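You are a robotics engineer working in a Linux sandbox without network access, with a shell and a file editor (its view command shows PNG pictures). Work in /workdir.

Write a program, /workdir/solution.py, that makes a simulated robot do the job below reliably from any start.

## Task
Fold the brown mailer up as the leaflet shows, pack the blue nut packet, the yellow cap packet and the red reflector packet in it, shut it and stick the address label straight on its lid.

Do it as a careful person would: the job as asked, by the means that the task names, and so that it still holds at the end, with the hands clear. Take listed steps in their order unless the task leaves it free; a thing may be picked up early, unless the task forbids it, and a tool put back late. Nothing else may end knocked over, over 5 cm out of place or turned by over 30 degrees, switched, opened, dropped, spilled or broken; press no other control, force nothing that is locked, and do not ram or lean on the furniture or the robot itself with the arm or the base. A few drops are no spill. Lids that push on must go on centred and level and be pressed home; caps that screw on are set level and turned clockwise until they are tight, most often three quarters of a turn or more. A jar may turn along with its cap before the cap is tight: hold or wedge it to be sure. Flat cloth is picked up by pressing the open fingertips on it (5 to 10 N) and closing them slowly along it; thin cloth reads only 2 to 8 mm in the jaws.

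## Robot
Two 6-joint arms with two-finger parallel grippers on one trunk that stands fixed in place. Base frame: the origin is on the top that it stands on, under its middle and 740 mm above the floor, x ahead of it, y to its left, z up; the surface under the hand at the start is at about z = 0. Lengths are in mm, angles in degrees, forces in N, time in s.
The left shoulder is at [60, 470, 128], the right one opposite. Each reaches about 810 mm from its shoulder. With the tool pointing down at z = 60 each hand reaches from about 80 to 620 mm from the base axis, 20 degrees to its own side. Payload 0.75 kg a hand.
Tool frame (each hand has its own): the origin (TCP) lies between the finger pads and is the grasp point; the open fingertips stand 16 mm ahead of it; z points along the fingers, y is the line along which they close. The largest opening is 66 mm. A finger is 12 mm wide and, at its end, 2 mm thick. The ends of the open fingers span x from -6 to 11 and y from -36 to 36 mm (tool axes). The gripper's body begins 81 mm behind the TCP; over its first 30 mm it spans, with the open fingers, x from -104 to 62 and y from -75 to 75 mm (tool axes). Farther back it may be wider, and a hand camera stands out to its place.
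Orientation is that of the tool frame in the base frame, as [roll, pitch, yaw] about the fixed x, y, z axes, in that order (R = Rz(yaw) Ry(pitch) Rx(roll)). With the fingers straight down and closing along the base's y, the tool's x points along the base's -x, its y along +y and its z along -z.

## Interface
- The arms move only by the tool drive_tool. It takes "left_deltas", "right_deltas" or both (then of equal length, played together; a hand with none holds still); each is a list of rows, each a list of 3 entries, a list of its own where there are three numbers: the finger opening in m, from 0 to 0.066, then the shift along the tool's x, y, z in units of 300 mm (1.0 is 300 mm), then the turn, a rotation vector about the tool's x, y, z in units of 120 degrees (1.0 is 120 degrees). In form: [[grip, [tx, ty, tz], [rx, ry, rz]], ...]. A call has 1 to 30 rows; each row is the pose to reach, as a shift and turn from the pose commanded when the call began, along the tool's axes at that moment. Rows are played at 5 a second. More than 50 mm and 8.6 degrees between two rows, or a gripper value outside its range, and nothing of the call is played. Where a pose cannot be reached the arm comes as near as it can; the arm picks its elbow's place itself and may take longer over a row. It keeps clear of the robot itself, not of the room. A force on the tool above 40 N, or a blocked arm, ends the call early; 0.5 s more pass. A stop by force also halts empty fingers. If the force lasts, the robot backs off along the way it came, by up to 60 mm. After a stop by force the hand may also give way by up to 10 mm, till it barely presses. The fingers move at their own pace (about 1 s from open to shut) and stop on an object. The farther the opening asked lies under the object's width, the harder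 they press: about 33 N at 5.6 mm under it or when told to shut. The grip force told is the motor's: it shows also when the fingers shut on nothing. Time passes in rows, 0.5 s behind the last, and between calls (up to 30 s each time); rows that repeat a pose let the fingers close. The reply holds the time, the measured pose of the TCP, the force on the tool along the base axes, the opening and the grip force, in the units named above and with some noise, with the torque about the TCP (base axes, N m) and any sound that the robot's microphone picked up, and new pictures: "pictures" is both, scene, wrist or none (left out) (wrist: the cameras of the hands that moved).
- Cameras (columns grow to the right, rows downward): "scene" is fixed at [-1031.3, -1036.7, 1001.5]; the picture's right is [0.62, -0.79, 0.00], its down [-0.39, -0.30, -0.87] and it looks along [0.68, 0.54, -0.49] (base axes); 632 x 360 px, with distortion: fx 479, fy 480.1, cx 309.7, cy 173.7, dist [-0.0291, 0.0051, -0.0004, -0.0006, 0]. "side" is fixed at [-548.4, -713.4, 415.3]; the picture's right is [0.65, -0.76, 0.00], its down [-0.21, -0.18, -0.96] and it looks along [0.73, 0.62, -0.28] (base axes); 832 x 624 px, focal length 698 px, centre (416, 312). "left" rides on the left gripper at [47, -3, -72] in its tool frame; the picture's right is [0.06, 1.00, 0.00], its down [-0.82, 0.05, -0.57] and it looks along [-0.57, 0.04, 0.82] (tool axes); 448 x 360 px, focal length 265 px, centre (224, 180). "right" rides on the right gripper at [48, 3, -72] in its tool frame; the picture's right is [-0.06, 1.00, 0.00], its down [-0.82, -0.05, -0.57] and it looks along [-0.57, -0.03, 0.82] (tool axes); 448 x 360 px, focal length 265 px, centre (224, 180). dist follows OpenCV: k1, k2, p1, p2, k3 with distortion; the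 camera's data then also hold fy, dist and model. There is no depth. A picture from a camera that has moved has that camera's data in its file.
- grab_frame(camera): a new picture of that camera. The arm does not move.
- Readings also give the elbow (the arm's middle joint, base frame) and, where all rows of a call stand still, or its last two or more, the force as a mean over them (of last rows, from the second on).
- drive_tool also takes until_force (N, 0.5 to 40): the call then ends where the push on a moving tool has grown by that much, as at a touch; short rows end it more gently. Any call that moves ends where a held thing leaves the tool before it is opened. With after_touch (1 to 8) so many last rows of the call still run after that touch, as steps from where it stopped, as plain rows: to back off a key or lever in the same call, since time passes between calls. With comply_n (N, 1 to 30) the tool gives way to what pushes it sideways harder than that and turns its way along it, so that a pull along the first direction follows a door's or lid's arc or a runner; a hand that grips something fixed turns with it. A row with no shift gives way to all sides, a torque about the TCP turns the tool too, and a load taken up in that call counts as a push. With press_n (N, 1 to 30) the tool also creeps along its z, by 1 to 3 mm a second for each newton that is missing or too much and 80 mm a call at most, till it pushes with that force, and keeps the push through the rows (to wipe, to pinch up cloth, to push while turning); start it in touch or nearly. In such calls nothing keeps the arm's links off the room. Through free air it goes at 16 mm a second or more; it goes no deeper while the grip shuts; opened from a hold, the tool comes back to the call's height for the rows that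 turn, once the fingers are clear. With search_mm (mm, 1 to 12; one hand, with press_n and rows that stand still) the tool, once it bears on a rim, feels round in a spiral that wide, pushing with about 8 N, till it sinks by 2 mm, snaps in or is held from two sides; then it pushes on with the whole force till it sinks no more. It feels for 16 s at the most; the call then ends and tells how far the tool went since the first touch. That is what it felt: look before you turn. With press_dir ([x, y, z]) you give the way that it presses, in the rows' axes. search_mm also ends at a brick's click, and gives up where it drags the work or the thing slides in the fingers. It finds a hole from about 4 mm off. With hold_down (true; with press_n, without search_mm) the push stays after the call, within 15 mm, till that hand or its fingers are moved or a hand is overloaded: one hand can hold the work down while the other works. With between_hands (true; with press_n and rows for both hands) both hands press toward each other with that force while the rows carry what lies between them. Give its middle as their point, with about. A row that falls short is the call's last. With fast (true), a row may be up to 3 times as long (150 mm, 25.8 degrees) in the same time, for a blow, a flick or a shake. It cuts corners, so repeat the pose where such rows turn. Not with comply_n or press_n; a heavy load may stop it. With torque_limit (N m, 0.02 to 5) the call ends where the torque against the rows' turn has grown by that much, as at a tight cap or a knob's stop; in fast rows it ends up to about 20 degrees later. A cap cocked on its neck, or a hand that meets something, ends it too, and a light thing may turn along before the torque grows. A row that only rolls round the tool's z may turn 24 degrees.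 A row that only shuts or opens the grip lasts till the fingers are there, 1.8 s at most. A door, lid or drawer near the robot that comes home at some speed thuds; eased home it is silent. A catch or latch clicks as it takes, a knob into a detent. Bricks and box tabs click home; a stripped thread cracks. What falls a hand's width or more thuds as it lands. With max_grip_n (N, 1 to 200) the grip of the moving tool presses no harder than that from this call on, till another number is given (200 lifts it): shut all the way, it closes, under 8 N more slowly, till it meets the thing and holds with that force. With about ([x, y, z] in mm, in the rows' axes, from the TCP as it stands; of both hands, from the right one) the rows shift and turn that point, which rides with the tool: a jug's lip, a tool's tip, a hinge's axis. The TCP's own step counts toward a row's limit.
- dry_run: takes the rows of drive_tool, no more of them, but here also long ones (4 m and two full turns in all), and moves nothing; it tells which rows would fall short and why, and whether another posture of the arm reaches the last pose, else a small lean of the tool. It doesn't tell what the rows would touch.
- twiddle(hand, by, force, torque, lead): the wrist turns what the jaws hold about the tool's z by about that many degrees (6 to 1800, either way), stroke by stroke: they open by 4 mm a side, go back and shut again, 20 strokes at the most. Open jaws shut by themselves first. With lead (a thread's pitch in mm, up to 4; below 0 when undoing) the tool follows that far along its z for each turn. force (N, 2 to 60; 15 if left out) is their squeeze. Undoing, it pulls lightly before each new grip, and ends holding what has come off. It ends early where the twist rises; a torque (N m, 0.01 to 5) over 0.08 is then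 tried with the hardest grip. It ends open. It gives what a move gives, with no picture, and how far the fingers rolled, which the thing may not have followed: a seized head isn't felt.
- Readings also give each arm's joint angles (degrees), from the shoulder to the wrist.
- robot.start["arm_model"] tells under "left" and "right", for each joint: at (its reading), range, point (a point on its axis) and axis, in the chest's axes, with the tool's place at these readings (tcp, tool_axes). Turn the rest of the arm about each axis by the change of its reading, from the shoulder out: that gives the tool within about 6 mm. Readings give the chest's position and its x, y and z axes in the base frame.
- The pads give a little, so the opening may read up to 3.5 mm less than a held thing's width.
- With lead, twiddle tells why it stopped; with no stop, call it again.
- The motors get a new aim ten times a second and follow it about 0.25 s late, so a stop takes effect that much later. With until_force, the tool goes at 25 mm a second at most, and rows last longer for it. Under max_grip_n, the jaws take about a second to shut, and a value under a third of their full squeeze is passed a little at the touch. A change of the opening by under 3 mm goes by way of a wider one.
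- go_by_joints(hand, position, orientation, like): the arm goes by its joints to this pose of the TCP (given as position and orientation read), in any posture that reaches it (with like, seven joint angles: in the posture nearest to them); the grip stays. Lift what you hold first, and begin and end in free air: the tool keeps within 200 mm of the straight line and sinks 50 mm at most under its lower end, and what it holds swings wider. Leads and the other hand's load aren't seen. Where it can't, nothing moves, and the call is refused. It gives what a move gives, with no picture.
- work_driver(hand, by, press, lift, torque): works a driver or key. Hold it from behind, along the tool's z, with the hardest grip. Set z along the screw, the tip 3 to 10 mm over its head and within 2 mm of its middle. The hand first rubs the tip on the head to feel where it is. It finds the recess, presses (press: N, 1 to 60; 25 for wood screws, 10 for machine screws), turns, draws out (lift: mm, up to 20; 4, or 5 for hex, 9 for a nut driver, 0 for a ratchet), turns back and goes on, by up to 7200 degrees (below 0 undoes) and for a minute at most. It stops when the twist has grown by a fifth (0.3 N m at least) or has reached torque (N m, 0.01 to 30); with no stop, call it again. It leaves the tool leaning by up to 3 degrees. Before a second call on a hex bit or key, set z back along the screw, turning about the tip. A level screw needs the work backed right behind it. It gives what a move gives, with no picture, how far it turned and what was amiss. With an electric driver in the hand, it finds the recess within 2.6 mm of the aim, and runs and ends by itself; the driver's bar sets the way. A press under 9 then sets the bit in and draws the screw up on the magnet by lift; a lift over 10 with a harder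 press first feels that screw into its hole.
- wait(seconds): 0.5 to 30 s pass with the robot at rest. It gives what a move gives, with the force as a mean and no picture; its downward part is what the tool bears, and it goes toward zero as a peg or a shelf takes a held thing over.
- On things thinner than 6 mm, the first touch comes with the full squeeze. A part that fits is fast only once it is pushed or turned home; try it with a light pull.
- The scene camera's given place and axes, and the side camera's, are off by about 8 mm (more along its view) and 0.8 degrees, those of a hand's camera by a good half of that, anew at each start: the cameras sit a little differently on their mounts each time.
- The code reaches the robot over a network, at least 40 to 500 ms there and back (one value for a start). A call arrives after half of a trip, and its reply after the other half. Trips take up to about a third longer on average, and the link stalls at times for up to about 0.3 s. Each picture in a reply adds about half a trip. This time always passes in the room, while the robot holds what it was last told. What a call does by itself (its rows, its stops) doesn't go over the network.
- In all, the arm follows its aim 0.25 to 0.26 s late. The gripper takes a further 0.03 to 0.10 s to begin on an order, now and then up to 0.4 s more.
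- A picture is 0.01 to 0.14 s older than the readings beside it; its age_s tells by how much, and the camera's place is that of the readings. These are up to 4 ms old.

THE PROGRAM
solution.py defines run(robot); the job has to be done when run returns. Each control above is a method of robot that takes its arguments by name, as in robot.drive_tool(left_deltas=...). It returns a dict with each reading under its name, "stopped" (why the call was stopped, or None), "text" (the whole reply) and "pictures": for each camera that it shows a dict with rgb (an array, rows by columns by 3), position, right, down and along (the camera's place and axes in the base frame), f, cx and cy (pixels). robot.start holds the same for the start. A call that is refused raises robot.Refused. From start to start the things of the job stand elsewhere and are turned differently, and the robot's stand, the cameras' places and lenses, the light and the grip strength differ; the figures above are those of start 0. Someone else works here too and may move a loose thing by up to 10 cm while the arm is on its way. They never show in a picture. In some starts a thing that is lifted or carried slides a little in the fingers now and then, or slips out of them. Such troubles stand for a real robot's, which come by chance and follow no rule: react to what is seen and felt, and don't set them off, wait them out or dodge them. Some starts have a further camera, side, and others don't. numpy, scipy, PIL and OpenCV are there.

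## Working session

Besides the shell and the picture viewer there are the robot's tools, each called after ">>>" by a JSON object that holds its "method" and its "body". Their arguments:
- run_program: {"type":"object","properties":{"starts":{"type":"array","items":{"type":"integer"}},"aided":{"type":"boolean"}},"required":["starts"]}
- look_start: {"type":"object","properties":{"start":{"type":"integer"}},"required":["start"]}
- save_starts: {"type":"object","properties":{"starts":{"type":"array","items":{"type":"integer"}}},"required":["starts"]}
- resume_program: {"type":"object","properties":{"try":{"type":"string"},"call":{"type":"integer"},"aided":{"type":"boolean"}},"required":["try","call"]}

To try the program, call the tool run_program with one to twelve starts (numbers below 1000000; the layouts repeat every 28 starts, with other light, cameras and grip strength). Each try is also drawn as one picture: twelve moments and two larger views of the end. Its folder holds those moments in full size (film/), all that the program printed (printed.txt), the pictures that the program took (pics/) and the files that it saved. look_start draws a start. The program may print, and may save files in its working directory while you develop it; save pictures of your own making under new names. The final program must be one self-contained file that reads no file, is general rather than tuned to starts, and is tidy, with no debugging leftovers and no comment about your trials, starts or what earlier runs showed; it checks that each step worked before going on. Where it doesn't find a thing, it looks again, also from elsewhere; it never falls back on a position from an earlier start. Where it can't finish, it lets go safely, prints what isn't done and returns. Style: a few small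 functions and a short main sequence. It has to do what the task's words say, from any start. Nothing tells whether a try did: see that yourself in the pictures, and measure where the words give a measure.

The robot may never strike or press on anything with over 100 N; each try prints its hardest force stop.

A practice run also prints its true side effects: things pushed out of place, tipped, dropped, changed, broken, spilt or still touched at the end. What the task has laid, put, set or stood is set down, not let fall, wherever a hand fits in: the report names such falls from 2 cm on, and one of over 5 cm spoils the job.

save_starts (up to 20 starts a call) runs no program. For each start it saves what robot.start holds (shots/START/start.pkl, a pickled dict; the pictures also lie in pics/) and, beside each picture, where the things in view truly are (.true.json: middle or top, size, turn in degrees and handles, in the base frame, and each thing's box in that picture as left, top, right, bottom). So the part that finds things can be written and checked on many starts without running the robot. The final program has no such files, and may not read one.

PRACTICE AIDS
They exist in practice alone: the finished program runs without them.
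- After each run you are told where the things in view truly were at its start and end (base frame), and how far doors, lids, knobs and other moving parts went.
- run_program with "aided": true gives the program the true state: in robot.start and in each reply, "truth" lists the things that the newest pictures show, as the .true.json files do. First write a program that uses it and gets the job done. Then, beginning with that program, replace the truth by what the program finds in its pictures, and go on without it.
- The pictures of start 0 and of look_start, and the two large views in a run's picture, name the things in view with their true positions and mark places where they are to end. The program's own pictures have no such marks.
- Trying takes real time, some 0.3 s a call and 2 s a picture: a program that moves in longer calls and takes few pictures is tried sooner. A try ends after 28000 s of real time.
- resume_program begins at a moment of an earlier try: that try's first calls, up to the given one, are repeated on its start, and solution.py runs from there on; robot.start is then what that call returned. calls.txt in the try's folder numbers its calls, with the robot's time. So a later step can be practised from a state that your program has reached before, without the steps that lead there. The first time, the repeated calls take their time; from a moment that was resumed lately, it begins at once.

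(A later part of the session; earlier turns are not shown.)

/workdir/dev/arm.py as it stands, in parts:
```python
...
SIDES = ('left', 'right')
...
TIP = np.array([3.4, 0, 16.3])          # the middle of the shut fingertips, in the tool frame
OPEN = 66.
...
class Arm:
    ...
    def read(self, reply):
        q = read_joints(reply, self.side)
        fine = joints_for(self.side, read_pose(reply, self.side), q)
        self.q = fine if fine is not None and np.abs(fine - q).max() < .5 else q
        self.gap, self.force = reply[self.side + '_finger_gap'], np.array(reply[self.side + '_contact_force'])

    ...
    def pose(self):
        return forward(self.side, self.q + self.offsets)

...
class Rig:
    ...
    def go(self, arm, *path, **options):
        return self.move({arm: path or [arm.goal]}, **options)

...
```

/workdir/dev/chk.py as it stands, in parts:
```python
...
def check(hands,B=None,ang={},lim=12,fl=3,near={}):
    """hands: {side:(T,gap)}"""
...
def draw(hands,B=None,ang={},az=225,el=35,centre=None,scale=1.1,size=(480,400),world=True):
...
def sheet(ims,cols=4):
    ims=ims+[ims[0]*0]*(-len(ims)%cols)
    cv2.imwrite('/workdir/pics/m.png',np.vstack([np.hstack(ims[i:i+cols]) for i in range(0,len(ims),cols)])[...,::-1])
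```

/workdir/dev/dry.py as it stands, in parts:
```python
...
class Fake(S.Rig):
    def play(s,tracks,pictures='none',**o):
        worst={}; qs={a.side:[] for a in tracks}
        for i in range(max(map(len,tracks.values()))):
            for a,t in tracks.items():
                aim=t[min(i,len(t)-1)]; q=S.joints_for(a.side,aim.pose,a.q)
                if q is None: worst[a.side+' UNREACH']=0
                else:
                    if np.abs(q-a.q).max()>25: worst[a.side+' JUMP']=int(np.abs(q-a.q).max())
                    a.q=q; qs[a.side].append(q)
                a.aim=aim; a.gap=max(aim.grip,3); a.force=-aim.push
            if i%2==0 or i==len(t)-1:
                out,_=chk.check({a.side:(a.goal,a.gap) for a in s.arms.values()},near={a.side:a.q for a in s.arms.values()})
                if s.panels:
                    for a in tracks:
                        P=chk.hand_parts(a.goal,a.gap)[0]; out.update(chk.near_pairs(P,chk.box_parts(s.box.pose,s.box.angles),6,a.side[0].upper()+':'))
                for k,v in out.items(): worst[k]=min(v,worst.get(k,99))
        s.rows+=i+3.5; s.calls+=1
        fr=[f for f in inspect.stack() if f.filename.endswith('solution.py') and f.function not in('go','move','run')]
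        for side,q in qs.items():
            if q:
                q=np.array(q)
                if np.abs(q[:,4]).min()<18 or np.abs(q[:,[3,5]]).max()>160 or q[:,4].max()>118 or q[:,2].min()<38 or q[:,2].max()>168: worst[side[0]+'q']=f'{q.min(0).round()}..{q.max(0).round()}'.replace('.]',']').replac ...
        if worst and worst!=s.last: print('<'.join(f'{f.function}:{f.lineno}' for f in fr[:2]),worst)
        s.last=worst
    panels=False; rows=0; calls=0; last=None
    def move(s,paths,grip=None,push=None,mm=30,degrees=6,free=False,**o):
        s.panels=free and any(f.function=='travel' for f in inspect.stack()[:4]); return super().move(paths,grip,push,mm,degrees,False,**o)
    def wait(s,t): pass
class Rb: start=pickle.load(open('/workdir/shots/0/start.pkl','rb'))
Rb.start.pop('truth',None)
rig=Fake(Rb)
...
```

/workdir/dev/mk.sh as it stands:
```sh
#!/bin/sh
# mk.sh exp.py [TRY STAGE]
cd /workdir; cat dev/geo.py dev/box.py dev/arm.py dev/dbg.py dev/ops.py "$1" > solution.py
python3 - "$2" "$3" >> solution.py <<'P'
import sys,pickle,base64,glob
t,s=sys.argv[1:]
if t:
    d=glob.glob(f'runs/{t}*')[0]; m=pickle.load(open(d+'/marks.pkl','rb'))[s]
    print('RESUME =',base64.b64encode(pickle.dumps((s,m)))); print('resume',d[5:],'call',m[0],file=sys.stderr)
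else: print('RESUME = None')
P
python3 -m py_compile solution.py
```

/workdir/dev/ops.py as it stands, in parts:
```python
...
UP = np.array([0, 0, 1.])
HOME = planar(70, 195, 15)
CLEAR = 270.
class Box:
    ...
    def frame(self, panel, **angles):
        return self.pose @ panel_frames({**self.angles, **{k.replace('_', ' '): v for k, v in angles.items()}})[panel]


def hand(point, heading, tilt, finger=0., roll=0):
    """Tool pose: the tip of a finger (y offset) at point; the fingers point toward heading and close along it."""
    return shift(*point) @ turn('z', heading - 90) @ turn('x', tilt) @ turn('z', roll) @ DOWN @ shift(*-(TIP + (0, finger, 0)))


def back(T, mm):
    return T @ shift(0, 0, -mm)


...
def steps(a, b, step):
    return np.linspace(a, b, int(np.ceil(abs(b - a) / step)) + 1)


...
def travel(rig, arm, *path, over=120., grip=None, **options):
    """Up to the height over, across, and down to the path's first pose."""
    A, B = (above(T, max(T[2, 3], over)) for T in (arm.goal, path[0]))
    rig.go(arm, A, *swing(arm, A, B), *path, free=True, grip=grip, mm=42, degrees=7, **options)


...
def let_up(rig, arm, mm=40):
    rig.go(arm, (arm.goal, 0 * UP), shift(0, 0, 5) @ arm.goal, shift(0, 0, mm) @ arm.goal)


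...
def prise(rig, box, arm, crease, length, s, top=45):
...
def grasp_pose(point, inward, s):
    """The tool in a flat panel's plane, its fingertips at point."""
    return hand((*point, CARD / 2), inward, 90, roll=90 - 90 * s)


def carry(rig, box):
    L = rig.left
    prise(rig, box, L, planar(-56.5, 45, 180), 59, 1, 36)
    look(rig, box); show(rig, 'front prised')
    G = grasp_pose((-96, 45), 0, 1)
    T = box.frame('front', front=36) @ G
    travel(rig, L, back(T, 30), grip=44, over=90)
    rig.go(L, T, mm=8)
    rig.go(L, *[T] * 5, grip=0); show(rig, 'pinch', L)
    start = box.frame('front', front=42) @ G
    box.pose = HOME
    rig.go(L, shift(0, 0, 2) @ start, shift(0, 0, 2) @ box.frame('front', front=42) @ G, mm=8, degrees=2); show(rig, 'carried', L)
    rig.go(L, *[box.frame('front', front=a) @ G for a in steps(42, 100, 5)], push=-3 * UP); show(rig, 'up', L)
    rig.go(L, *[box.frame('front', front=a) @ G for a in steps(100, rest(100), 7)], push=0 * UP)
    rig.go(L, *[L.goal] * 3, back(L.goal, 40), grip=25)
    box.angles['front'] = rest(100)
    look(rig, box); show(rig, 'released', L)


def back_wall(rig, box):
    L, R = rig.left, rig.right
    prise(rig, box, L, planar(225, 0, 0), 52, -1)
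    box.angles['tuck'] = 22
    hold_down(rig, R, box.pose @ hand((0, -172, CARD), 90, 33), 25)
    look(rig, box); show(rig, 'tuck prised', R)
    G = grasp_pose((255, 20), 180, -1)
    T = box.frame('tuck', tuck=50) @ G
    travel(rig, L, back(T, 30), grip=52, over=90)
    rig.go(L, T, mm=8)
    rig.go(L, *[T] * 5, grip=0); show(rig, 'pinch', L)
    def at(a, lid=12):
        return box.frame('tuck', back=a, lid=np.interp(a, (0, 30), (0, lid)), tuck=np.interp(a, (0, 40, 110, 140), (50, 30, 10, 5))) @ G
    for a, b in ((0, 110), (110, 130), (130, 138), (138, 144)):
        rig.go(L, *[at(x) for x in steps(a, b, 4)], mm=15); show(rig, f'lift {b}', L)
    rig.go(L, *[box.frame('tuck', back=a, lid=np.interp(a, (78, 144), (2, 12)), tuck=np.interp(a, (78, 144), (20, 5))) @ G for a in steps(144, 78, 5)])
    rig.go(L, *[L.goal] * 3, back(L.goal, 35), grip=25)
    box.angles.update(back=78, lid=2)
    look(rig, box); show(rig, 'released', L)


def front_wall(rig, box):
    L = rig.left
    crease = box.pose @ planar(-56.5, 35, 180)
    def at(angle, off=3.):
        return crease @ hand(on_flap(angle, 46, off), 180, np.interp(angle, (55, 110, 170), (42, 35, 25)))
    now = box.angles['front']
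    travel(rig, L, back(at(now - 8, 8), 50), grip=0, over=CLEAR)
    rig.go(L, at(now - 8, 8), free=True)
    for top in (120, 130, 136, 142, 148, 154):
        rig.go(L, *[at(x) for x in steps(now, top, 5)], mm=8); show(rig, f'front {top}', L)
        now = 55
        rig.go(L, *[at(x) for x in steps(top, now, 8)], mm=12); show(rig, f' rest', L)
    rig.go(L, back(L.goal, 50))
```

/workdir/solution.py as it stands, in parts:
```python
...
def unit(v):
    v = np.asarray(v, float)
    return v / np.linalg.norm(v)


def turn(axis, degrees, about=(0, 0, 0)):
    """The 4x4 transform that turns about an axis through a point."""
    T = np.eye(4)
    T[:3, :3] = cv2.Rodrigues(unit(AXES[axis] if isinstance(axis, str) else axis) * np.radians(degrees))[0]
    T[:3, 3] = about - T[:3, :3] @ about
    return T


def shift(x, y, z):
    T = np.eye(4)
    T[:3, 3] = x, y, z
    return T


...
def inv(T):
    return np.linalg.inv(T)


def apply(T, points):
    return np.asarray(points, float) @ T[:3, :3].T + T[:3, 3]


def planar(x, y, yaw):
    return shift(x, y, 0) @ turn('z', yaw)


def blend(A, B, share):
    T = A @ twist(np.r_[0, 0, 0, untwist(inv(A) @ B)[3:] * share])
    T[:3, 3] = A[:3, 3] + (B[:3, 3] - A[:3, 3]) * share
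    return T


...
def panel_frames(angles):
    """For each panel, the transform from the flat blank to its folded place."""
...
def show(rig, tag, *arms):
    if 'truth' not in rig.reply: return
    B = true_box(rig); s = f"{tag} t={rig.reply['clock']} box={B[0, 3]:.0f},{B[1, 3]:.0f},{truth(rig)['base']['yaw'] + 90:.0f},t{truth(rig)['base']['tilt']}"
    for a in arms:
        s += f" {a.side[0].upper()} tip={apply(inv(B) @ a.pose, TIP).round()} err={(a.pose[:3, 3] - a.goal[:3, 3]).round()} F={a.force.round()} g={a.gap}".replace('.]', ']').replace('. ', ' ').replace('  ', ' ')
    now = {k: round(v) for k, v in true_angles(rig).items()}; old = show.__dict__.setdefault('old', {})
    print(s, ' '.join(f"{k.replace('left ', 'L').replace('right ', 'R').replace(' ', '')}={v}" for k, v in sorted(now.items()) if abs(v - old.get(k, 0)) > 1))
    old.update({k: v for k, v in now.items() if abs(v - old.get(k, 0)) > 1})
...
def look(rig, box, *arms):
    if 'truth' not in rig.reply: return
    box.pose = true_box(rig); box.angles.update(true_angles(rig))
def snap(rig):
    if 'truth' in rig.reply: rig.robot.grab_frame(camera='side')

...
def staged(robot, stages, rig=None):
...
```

```bash
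cd /workdir
python3 - <<'E'
s=open('/workdir/dev/ops.py').read()
a=s.index('def front_wall('); s=s[:a]
a=s.index('def carry('); b=s.index('def back_wall(')
s=s[:a]+'''def front_wall(rig, box):
    L = rig.left
    prise(rig, box, L, planar(-56.5, 45, 180), 59, 1, 38)
    show(rig, 'front prised')
    G = grasp_pose((-95, 45), 0, 1)
    def at(a):
        return box.frame('front', front=a) @ G
    travel(rig, L, back(at(36), 30), grip=44, over=90)
    rig.go(L, at(36), mm=8)
    rig.go(L, *[at(36)] * 5, grip=0); show(rig, 'pinch', L)
    start = at(42)
    box.pose = HOME
    rig.go(L, start, at(42), mm=8, degrees=2); show(rig, 'carried', L)
    rig.go(L, *[at(a) for a in steps(42, 125, 5)], push=-2 * UP); show(rig, 'up', L)
    for a, f in ((135, 6), (140, 12), (144, 18)):
        rig.go(L, at(a), push=-f * UP, degrees=3); show(rig, f'up{a}', L)
    rig.go(L, (at(130), 0 * UP), *[at(a) for a in steps(130, 79, 6)])
    rig.go(L, *[L.goal] * 3, back(L.goal, 40), grip=25)
    box.angles['front'] = 79
    look(rig, box); show(rig, 'released', L)


'''+s[b:]+'''    let_up(rig, R, 120)


def aimed(tip, axis, bracket, finger=0.):
    """Tool pose: a fingertip at tip, the wrist in the direction axis from it, the camera on the side opposite bracket."""
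    z = -unit(axis)
    y = unit(np.cross(bracket, z))
    T = shift(*tip)
    T[:3, :3] = np.c_[np.cross(y, z), y, z]
    return T @ shift(*-(TIP + (0, finger, 0)))


def park(rig, arm):
    sign = 1 if arm.side == 'left' else -1
    travel(rig, arm, hand((230, sign * 220, CLEAR), 0, 0, roll=0 if sign > 0 else 180), over=CLEAR)


def grab_box(rig, box, arm):
    """Pinches the front wall; box.held is then the tool in the box's frame."""
    sign = 1 if arm.side == 'left' else -1
    T = box.frame('front', front=80) @ grasp_pose((-91, sign * 68), 0, sign)
    travel(rig, arm, back(T, 40), grip=36, over=CLEAR)
    rig.go(arm, T, mm=12)
    rig.go(arm, *[T] * 5, grip=0); show(rig, 'grab', arm)
    box.held = inv(box.pose) @ T


def slide_box(rig, box, arm, pose):
    rig.go(arm, (arm.goal, 0 * UP), pose @ box.held, mm=10, degrees=2)
    box.pose = pose


def ear_pose(box, wall, s, angle, off=3.):
    W = box.frame(wall)
    k = 1 if wall == 'back' else -1
    out, up, inward = W[:3, 1] * s, W[:3, 0] * k, W[:3, 2]
    a = np.radians(angle)
    tip = apply(W, (k * 56.5, s * 94.7, 1.5)) + up * 22 + out * (40 * np.cos(a) + off * np.sin(a)) + inward * (40 * np.sin(a) - off * np.cos(a))
    lean = np.interp(angle, (0, 60, 110, 150), (.9, .9, .6, .35)), np.interp(angle, (0, 30, 90, 150), (-.1, 0, .45, .62))
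    return aimed(tip, up + out * lean[0] + inward * lean[1], -out)


def fold_ear(rig, box, arm, wall, s, top=160):
    def at(angle, off=3.):
        return ear_pose(box, wall, s, angle, off)
    travel(rig, arm, back(at(0, 16), 45), grip=0, over=130)
    rig.go(arm, at(0, 16), free=True)
    for a, b in ((0, 45), (45, 90), (90, 130), (130, top)):
        rig.go(arm, *[at(x) for x in steps(a, b, 6)], mm=8); show(rig, f'{wall} ear {b}', arm)
    rig.go(arm, *[at(x) for x in steps(top, 65, 10)], mm=12)
    rig.go(arm, back(at(65, 8), 50))
    box.angles[f'{arm.side} {wall} ear'] = 76
    look(rig, box); show(rig, 'released', arm)


def roll_pose(box, s, angle):
    """Where the fingertip pushes the side flap, for the sum of its three creases' angles."""
    outer, over = min(angle, 90), max(angle - 90, 0)
    name = SIDES[s < 0]
    F = box.pose @ panel_frames({name + ' outer': outer, name + ' top': over / 2, name + ' inner': over / 2})[name + ' inner']
    return apply(F, (-8, s * np.interp(angle, (90, 200, 270), (200, 203, 198)), -1))


def roll_hand(box, s, tip, tilt, finger):
    """finger: how far outward of the hand's middle the pushing fingertip is."""
    out = box.pose[:3, 1] * s
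    return aimed(tip, UP + out * np.tan(np.radians(tilt)), -box.pose[:3, 0], finger * -s)


def roll_side(rig, box, arm, holder, s):
    B = box.pose
    edge = -s * (221 if s < 0 else 100)
    def tilted(share):
        return B @ turn('x', s * share * np.degrees(np.arcsin(68 / (221 + abs(edge)))), (0, edge, 0))
    rig.go(holder, (holder.goal, 0 * UP), tilted(1) @ box.held, degrees=1.5, mm=5); show(rig, 'tilted', holder)
    tip = apply(tilted(1), (-8, s * 199, -26))
    def at(angle, tilt=35., finger=33.):
        return roll_hand(box, s, roll_pose(box, s, angle), tilt, finger)
    hook = roll_hand(box, s, tip, 35, 33)
    travel(rig, arm, back(hook, 45), grip=OPEN, over=160)
    rig.go(arm, hook, mm=12); show(rig, 'hook', arm); snap(rig)
    n = 10
    rig.move({holder: [tilted(1 - i / n) @ box.held for i in range(1, n + 1)], arm: [blend(hook, at(35), i / n) for i in range(1, n + 1)]})
    rig.go(holder, push=-10 * UP); show(rig, 'lowered', arm, holder)
    for a, b in ((35, 65), (65, 90), (90, 130), (130, 165)):
        rig.go(arm, *[at(x) for x in steps(a, b, 5)], mm=10); show(rig, f'roll {b}', arm)
    snap(rig)
    rig.go(arm, *[(at(165, 30, g / 2), None, g) for g in steps(66, 0, 9)]); show(rig, 'shut', arm)
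    rig.go(arm, at(175, 0, 0), *[(at(175, 0, -g / 2), None, g) for g in steps(0, 66, 9)]); show(rig, 'opened', arm)
    for a, b in ((175, 200), (200, 225)):
        rig.go(arm, *[at(x, 0, -33) for x in steps(a, b, 5)], mm=10); show(rig, f'roll {b}', arm)
    snap(rig)
    T = roll_hand(box, s, apply(B, (-8, s * 94.6, 27)), 0, 0)
    rig.go(arm, *[(blend(arm.goal, T, i / 6), None, 66 - 9 * i) for i in range(1, 7)]); show(rig, 'closing', arm)
    rig.go(arm, *[T] * 5, grip=0); show(rig, 'squeezed', arm); print(rig.reply['text'][-300:])
    rig.go(arm, *[T] * 4, back(T, 60), grip=40); show(rig, 'released', arm)
    snap(rig)


def right_ears(rig, box):
    park(rig, rig.right)
    grab_box(rig, box, rig.left)
    slide_box(rig, box, rig.left, planar(215, 168, 0))
    rig.go(rig.left, push=-10 * UP)
    look(rig, box); show(rig, 'slid', rig.left); box.held = inv(box.pose) @ rig.left.goal
    for wall in ('back', 'front'):
        fold_ear(rig, box, rig.right, wall, -1)


def right_roll(rig, box):
    roll_side(rig, box, rig.right, rig.left, -1)
'''
open('/workdir/dev/ops.py','w').write(s)
s=open('/workdir/dev/arm.py').read()
open('/workdir/dev/arm.py','w').write(s)
E
cat > dev/e9.py <<'E'

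def run(robot, rig=None):
    staged(robot, [('front', front_wall), ('back', back_wall), ('rears', right_ears), ('rroll', right_roll), ('end', None)], rig)
E
sed -i "s/a.gap=max(aim.grip,3)/a.gap=max(aim.grip,3)+(17 if s.capped else 0)/; s/        worst={}; qs=/        s.capped=o.get('max_grip_n',8 if s.capped else 200)<100\n        worst={}; qs=/; s/panels=False; rows=0/capped=False; panels=False; rows=0/; s/Rb.start.pop('truth',None)/Rb.start.pop('truth',None); Rb.start['text']=''/" dev/dry.py
sh dev/mk.sh dev/e9.py; python3 dev/dry.py
cat > dev/t.py <<'E'
import sys; sys.path[:0]=['/workdir/dev','/workdir']
from chk import *
import solution as S
np.set_printoptions(precision=0,suppress=True)
box=S.Box(); box.pose=planar(215,168,0); box.angles=dict(front=80,back=76,lid=3,tuck=20)
H=box.frame('front')@S.grasp_pose((-91,68),0,1); ims=[]
for wall in('back','front'):
    for a in(0,30,60,90,120,150,165):
        T=S.ear_pose(box,wall,-1,a); ang={**box.angles,f'right {wall} ear':a}; hs={'left':(H,3),'right':(T,0)}
        o,Q=check(hs,box.pose,ang); print(wall,a,{k:v for k,v in o.items() if not k.startswith('L:f')},Q['right'])
        if a in(0,90,150): ims.append(draw(hs,box.pose,ang,az=235))
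    box.angles[f'right {wall} ear']=76
sheet(ims,3)
E
python3 dev/t.py
```

```text
travel:445<try_prise:471 {'lq': '[-103  -15   33    0   50  -63]..[-64  39 137   3 110 -21]'}
try_prise:474<prise:493 {'L:f-/table': -1}
try_prise:474<prise:493 {'L:f+/table': 0}
travel:445<back_wall:535 {'L:rail/leaflet': 9}
back_wall:537<staged:387 {'L:rail/leaflet': 10}
travel:445<fold_ear:593 {'R:cam/feeder': -6}
fold_ear:594<right_ears:654 {'R:cam/feeder': 5}
fold_ear:596<right_ears:654 {'LR:bracket/bracket': 16}
fold_ear:596<right_ears:654 {'LR:bracket/bracket': 16, 'LR:rail/bracket': 14, 'LR:motor/bracket': 19, 'LR:bracket/rail': 20, 'LR:bracket/motor': 20}
fold_ear:597<right_ears:654 {'LR:rail/bracket': 14, 'LR:motor/bracket': 19, 'LR:bracket/rail': 21, 'LR:bracket/motor': 21, 'LR:bracket/bracket': 16}
travel:445<fold_ear:593 {'right JUMP': 25, 'R:rail/block': 14, 'rq': '[ 64   3 103 -70  10 -53]..[ 86  14 122  34  31  56]'}
fold_ear:594<right_ears:654 {'R:rail/block': 11, 'rq': '[ 85  15 117 -88   9  65]..[ 86  19 120 -79   9  73]'}
fold_ear:596<right_ears:654 {'right JUMP': 27, 'rq': '[ 74  19 111 -87   3 -60]..[ 84  20 117  45  10  71]'}
fold_ear:596<right_ears:654 {'rq': '[ 68  20  91  39  10 -62]..[ 74  30 111  50  38 -45]'}
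fold_ear:596<right_ears:654 {'LR:bracket/rail': 8, 'LR:rail/bracket': 14, 'LR:bracket/motor': 18, 'LR:bracket/f+': 19}
travel:445<roll_side:627 {'R:f+/feeder': 9}
roll_side:628<right_roll:658 {'R:f+/feeder': 5, 'R:rail/feeder': 7}
roll_side:630<right_roll:658 {'R:rail/feeder': 8, 'R:f+/feeder': 6}
roll_side:633<right_roll:658 {'LR:bracket/rail': 22}
roll_side:635<right_roll:658 {'LR:bracket/rail': 21, 'LR:bracket/bracket': 17, 'LR:bracket/f-': 21}
roll_side:636<right_roll:658 {'LR:bracket/rail': 17, 'LR:bracket/f-': 19, 'LR:bracket/motor': 21, 'LR:bracket/bracket': -9, 'right UNREACH': 0, 'R:UNREACH': 0, 'LR:rail/rail': 17, 'LR:motor/rail': 19, 'LR:bracket/f+': 19, 'rq': '[  74   35   15    0   54 -110]..[  76   62   68    8  104 -104]'}
roll_side:638<right_roll:658 {'LR:bracket/rail': 15, 'LR:bracket/motor': 19, 'LR:bracket/bracket': 19, 'LR:bracket/f-': 19, 'rq': '[  75   50   37    0   89 -105]..[  75   51   41    0   92 -105]'}
roll_side:638<right_roll:658 {'LR:bracket/rail': 13, 'LR:bracket/motor': 17, 'LR:bracket/bracket': 19, 'LR:bracket/f-': 19}
roll_side:641<right_roll:658 {'LR:bracket/rail': 13, 'LR:bracket/motor': 16, 'LR:bracket/f-': 19}
roll_side:642<right_roll:658 {'LR:bracket/rail': 13, 'LR:bracket/motor': 16}

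roll_side:643<right_roll:658 {'LR:bracket/rail': 13, 'LR:bracket/motor': 16, 'LR:bracket/f-': 19}
calls 84 sim s 180.20000000000002
back 0 {'R:f+/right back ear': -5, 'R:f-/right back ear': 1} [ 53.  32.  93.  60.  44. -71.]
back 30 {'R:bracket/right wing': 11, 'R:f+/right back ear': -4, 'R:f-/right back ear': 0} [ 57.  28.  98.  59.  37. -72.]
back 60 {'R:f+/right back ear': -2, 'R:f-/right back ear': -1} [ 64.  26. 101.  50.  24. -67.]
back 90 {'R:rail/right wing': 5, 'R:f+/right back ear': -1, 'R:f-/right back ear': -1} [ 71.  28.  93.   5.  25. -26.]
back 120 {'R:rail/lid': 11, 'R:rail/right wing': 3, 'R:f+/right back ear': -1, 'R:f-/right back ear': -1} [ 74.  34.  80.  -9.  38. -13.]
back 150 {'R:rail/lid': 4, 'R:rail/right wing': 0, 'R:f+/right back ear': 0, 'R:f-/right back ear': -1, 'LR:rail/bracket': 16, 'LR:motor/bracket': 22, 'LR:bracket/rail': 19, 'LR:bracket/motor': 21} [ 76.  42.  64. -15.  54. -10.]
back 165 {'R:rail/lid': -3, 'R:rail/tuck': 8, 'R:rail/right wing': -3, 'R:f+/right back ear': 1, 'R:f-/right back ear': -1, 'LR:rail/bracket': 13, 'LR:bracket/rail': 21} [ 75.  44.  61. -15.  55. -11.]
front 0 {'R:f+/right front ear': 1, 'R:f-/right front ear': -5} [ 83.  19. 116. -81.   7.  65.]
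front 30 {'R:f+/right front ear': 0, 'R:f-/right front ear': -4} [ 77.  19. 114.  18.   4. -35.]
front 60 {'R:f+/right front ear': -1, 'R:f-/right front ear': -2} [ 70.  23. 106.  52.  19. -63.]
front 90 {'R:rail/right wing': 4, 'R:f+/right front ear': -1, 'R:f-/right front ear': -1} [ 67.  30.  90.  40.  39. -45.]
front 120 {'R:rail/lid': 2, 'R:rail/right wing': -1, 'R:f+/right front ear': -1, 'R:f-/right front ear': -1} [ 68.  38.  74.  32.  54. -34.]
front 150 {'R:rail/lid': 5, 'R:rail/right wing': 6, 'R:motor/tuck': 10, 'R:f+/right front ear': -1, 'R:f-/right front ear': 0, 'LR:rail/bracket': 16, 'LR:bracket/rail': 11} [ 69.  47.  56.  27.  70. -25.]
front 165 {'R:f+/right front ear': -1, 'R:f-/right front ear': 1, 'LR:rail/bracket': 13, 'LR:motor/bracket': 22, 'LR:bracket/rail': 8, 'LR:bracket/motor': 17, 'LR:bracket/f+': 19} [ 71.  48.  55.  27.  70. -24.]
```

View /workdir/pics/m.png

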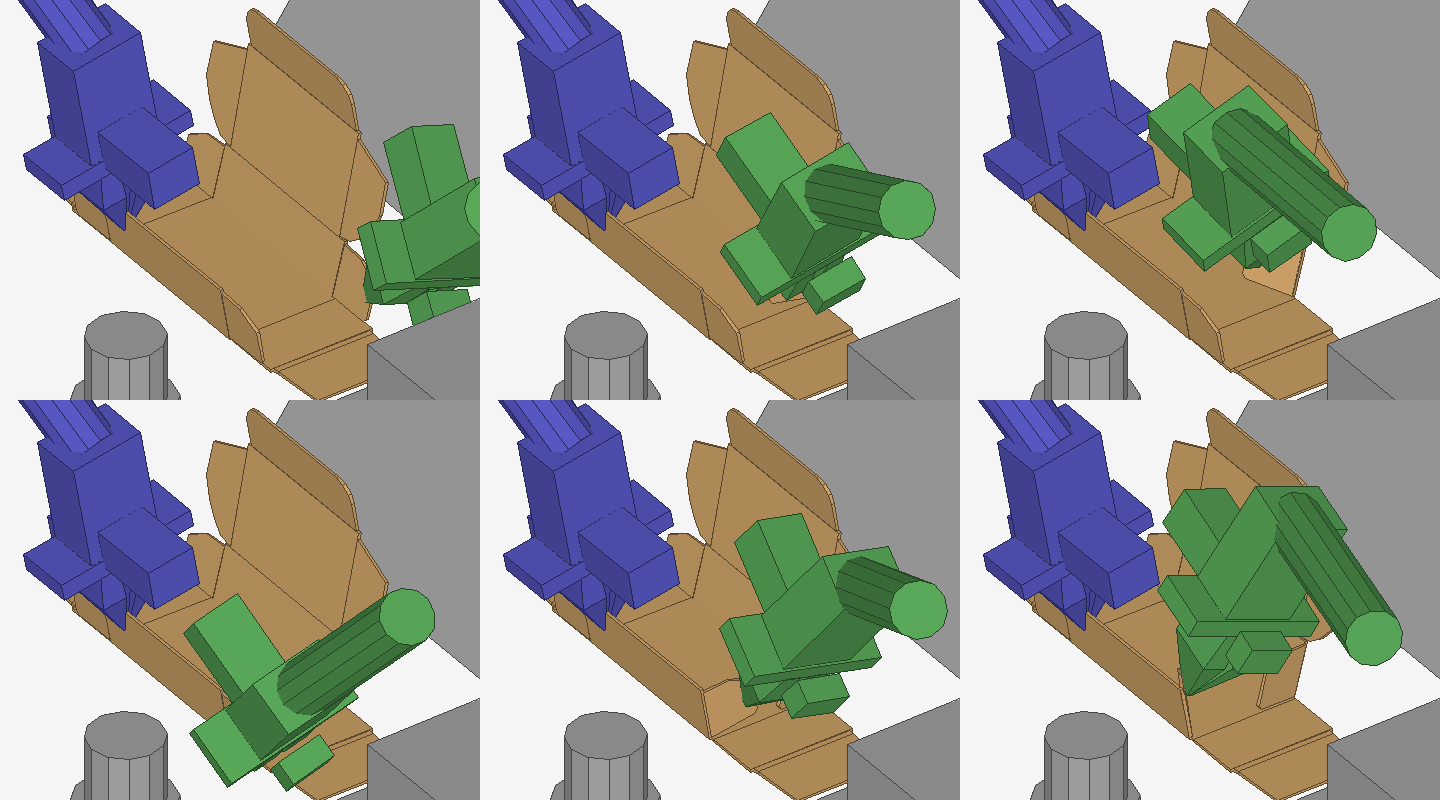

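```bash
cd /workdir; python3 - <<'E'
s=open('/workdir/dev/ops.py').read()
s=s.replace("""    lean = np.interp(angle, (0, 60, 110, 150), (.9, .9, .6, .35)), np.interp(angle, (0, 30, 90, 150), (-.1, 0, .45, .62))
""","""    if wall == 'back':
        lean = np.interp(angle, (0, 60, 110, 150), (.9, .9, .65, .5)), np.interp(angle, (0, 30, 90, 150), (-.1, 0, .55, .8))
    else:
        lean = np.interp(angle, (0, 60), (.35, .5)), np.interp(angle, (0, 90, 150), (0, .25, .42))
""")
s=s.replace("travel(rig, arm, back(at(0, 16), 45), grip=0, over=130)\n    rig.go(arm, at(0, 16), free=True)","travel(rig, arm, shift(0, 0, 50) @ at(0, 28), grip=0, over=130)\n    rig.go(arm, at(0, 24), free=True)")
s=s.replace("sign * 68","sign * 76")
s=s.replace("((35, 65), (65, 90), (90, 130), (130, 165)):\n        rig.go(arm, *[at(x) for","((35, 65), (65, 90), (90, 120), (120, 150)):\n        rig.go(arm, *[at(x, np.interp(x, (90, 150), (35, 40))) for")
s=s.replace("(at(165, 30, g / 2), None, g)","(at(150, 40, g / 2), None, g)")
s=s.replace("at(175, 0, 0), *[(at(175, 0, -g / 2), None, g) for","at(150, 18, 0), *[(at(150, 18, -g / 2), None, g) for")
s=s.replace("((175, 200), (200, 225)):\n        rig.go(arm, *[at(x, 0, -33) for","((150, 180), (180, 205), (205, 225)):\n        rig.go(arm, *[at(x, np.interp(x, (150, 215), (18, 0)), -33) for")
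s=s.replace("travel(rig, arm, back(hook, 45), grip=OPEN, over=160)","travel(rig, arm, shift(*(B[:3, 1] * s * 10 + 30 * UP)) @ back(hook, 20), grip=OPEN, over=160)")
open('/workdir/dev/ops.py','w').write(s)
E
sed -i 's/(-91,68)/(-91,76)/' dev/t.py; sh dev/mk.sh dev/e9.py; python3 dev/dry.py | tail -n +6; python3 dev/t.py | sed "s/'R:f[+-]\/right [a-z]* ear': -*[0-9]*,* *//g"
```

```text
travel:445<fold_ear:596 {'R:f+/right wing': 2}
fold_ear:599<right_ears:657 {'LR:bracket/bracket': 20, 'rq': '[ 61  25  96 -12  17 -72]..[ 74  27 102  55  27 -11]'}
fold_ear:599<right_ears:657 {'LR:bracket/bracket': -2}
fold_ear:599<right_ears:657 {'LR:bracket/bracket': -3}
fold_ear:600<right_ears:657 {'LR:bracket/bracket': -3, 'rq': '[ 67  25  72 -29  17 -56]..[ 78  40 102  36  44   0]'}
fold_ear:597<right_ears:657 {'R:rail/block': 9}
fold_ear:599<right_ears:657 {'LR:bracket/bracket': 16}
fold_ear:599<right_ears:657 {'LR:bracket/bracket': 20}
fold_ear:599<right_ears:657 {'LR:bracket/bracket': 13}
roll_side:631<right_roll:661 {'R:f+/feeder': 5, 'R:rail/feeder': 7}
roll_side:633<right_roll:661 {'R:rail/feeder': 8, 'R:f+/feeder': 6}
roll_side:639<right_roll:661 {'LR:bracket/rail': 21}
roll_side:641<right_roll:661 {'LR:bracket/rail': 17, 'LR:bracket/f-': 19}
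roll_side:641<right_roll:661 {'LR:bracket/rail': 15, 'LR:bracket/f-': 19, 'LR:bracket/motor': 20}
roll_side:641<right_roll:661 {'LR:bracket/rail': 13, 'LR:bracket/motor': 19, 'LR:bracket/f-': 19}
roll_side:644<right_roll:661 {'LR:bracket/rail': 13, 'LR:bracket/f-': 19, 'LR:bracket/motor': 21}
roll_side:645<right_roll:661 {'LR:bracket/rail': 13, 'LR:bracket/motor': 21}

roll_side:646<right_roll:661 {'LR:bracket/rail': 13, 'LR:bracket/motor': 21, 'LR:bracket/f-': 19}
calls 85 sim s 181.9
back 0 {} [ 53.  32.  93.  60.  44. -71.]
back 30 {'R:bracket/right wing': 11, } [ 57.  28.  98.  59.  37. -72.]
back 60 {} [ 65.  25. 101.  46.  21. -65.]
back 90 {'R:rail/right wing': 10, 'LR:bracket/bracket': 22} [ 73.  27.  95.  -6.  22. -17.]
back 120 {'R:rail/right wing': 11, 'LR:bracket/bracket': 7} [ 76.  33.  84. -20.  33.  -5.]
back 150 {'R:rail/right front ear': 12, 'R:rail/right wing': 11, 'LR:bracket/bracket': 5} [ 78.  39.  73. -26.  44.  -2.]
back 165 {'R:rail/lid': 6, 'R:rail/right wing': 2, 'LR:bracket/bracket': 11} [ 77.  40.  71. -25.  44.  -4.]
front 0 {} [ 83.  25.  96. -11.  40.  -2.]
front 30 {} [ 78.  24.  96.   0.  36. -14.]
front 60 {'LR:bracket/bracket': 22} [ 74.  26.  93.  12.  36. -24.]
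front 90 {'LR:bracket/bracket': 22} [ 72.  30.  86.  17.  42. -28.]
front 120 {} [ 71.  35.  78.  21.  47. -28.]
front 150 {'LR:bracket/bracket': 19} [ 72.  39.  72.  24.  51. -28.]
front 165 {'R:f+/front': 1, 'LR:bracket/bracket': 12} [ 73.  39.  71.  24.  51. -26.]
```

```bash
cd /workdir && ls dev runs | head -100
```

```text
dev:
arm.py
bot0.py
box.py
bundle.py
chk.py
dbg.py
dry.py
e1.py
e10.py
e2.py
e3.py
e4.py
e5.py
e6.py
e7.py
e8.py
e9.py
fing.py
flat.py
geo.py
kin0.py
lib0.py
mk.sh
mont.py
ops.py
rect.py
t.py

runs:
003_start0
004_start0
004_start1
004_start2
005_start0
006_start0
007_start0
008_start0
009_start0
010_start0
011_start0
012_start0
013_start0
014_start0
015_start0
016_start0
017_start0
018_start0
019_start0
020_start0
021_start0
022_start0
023_start0
024_start0
025_start0
026_start0
027_start0
```

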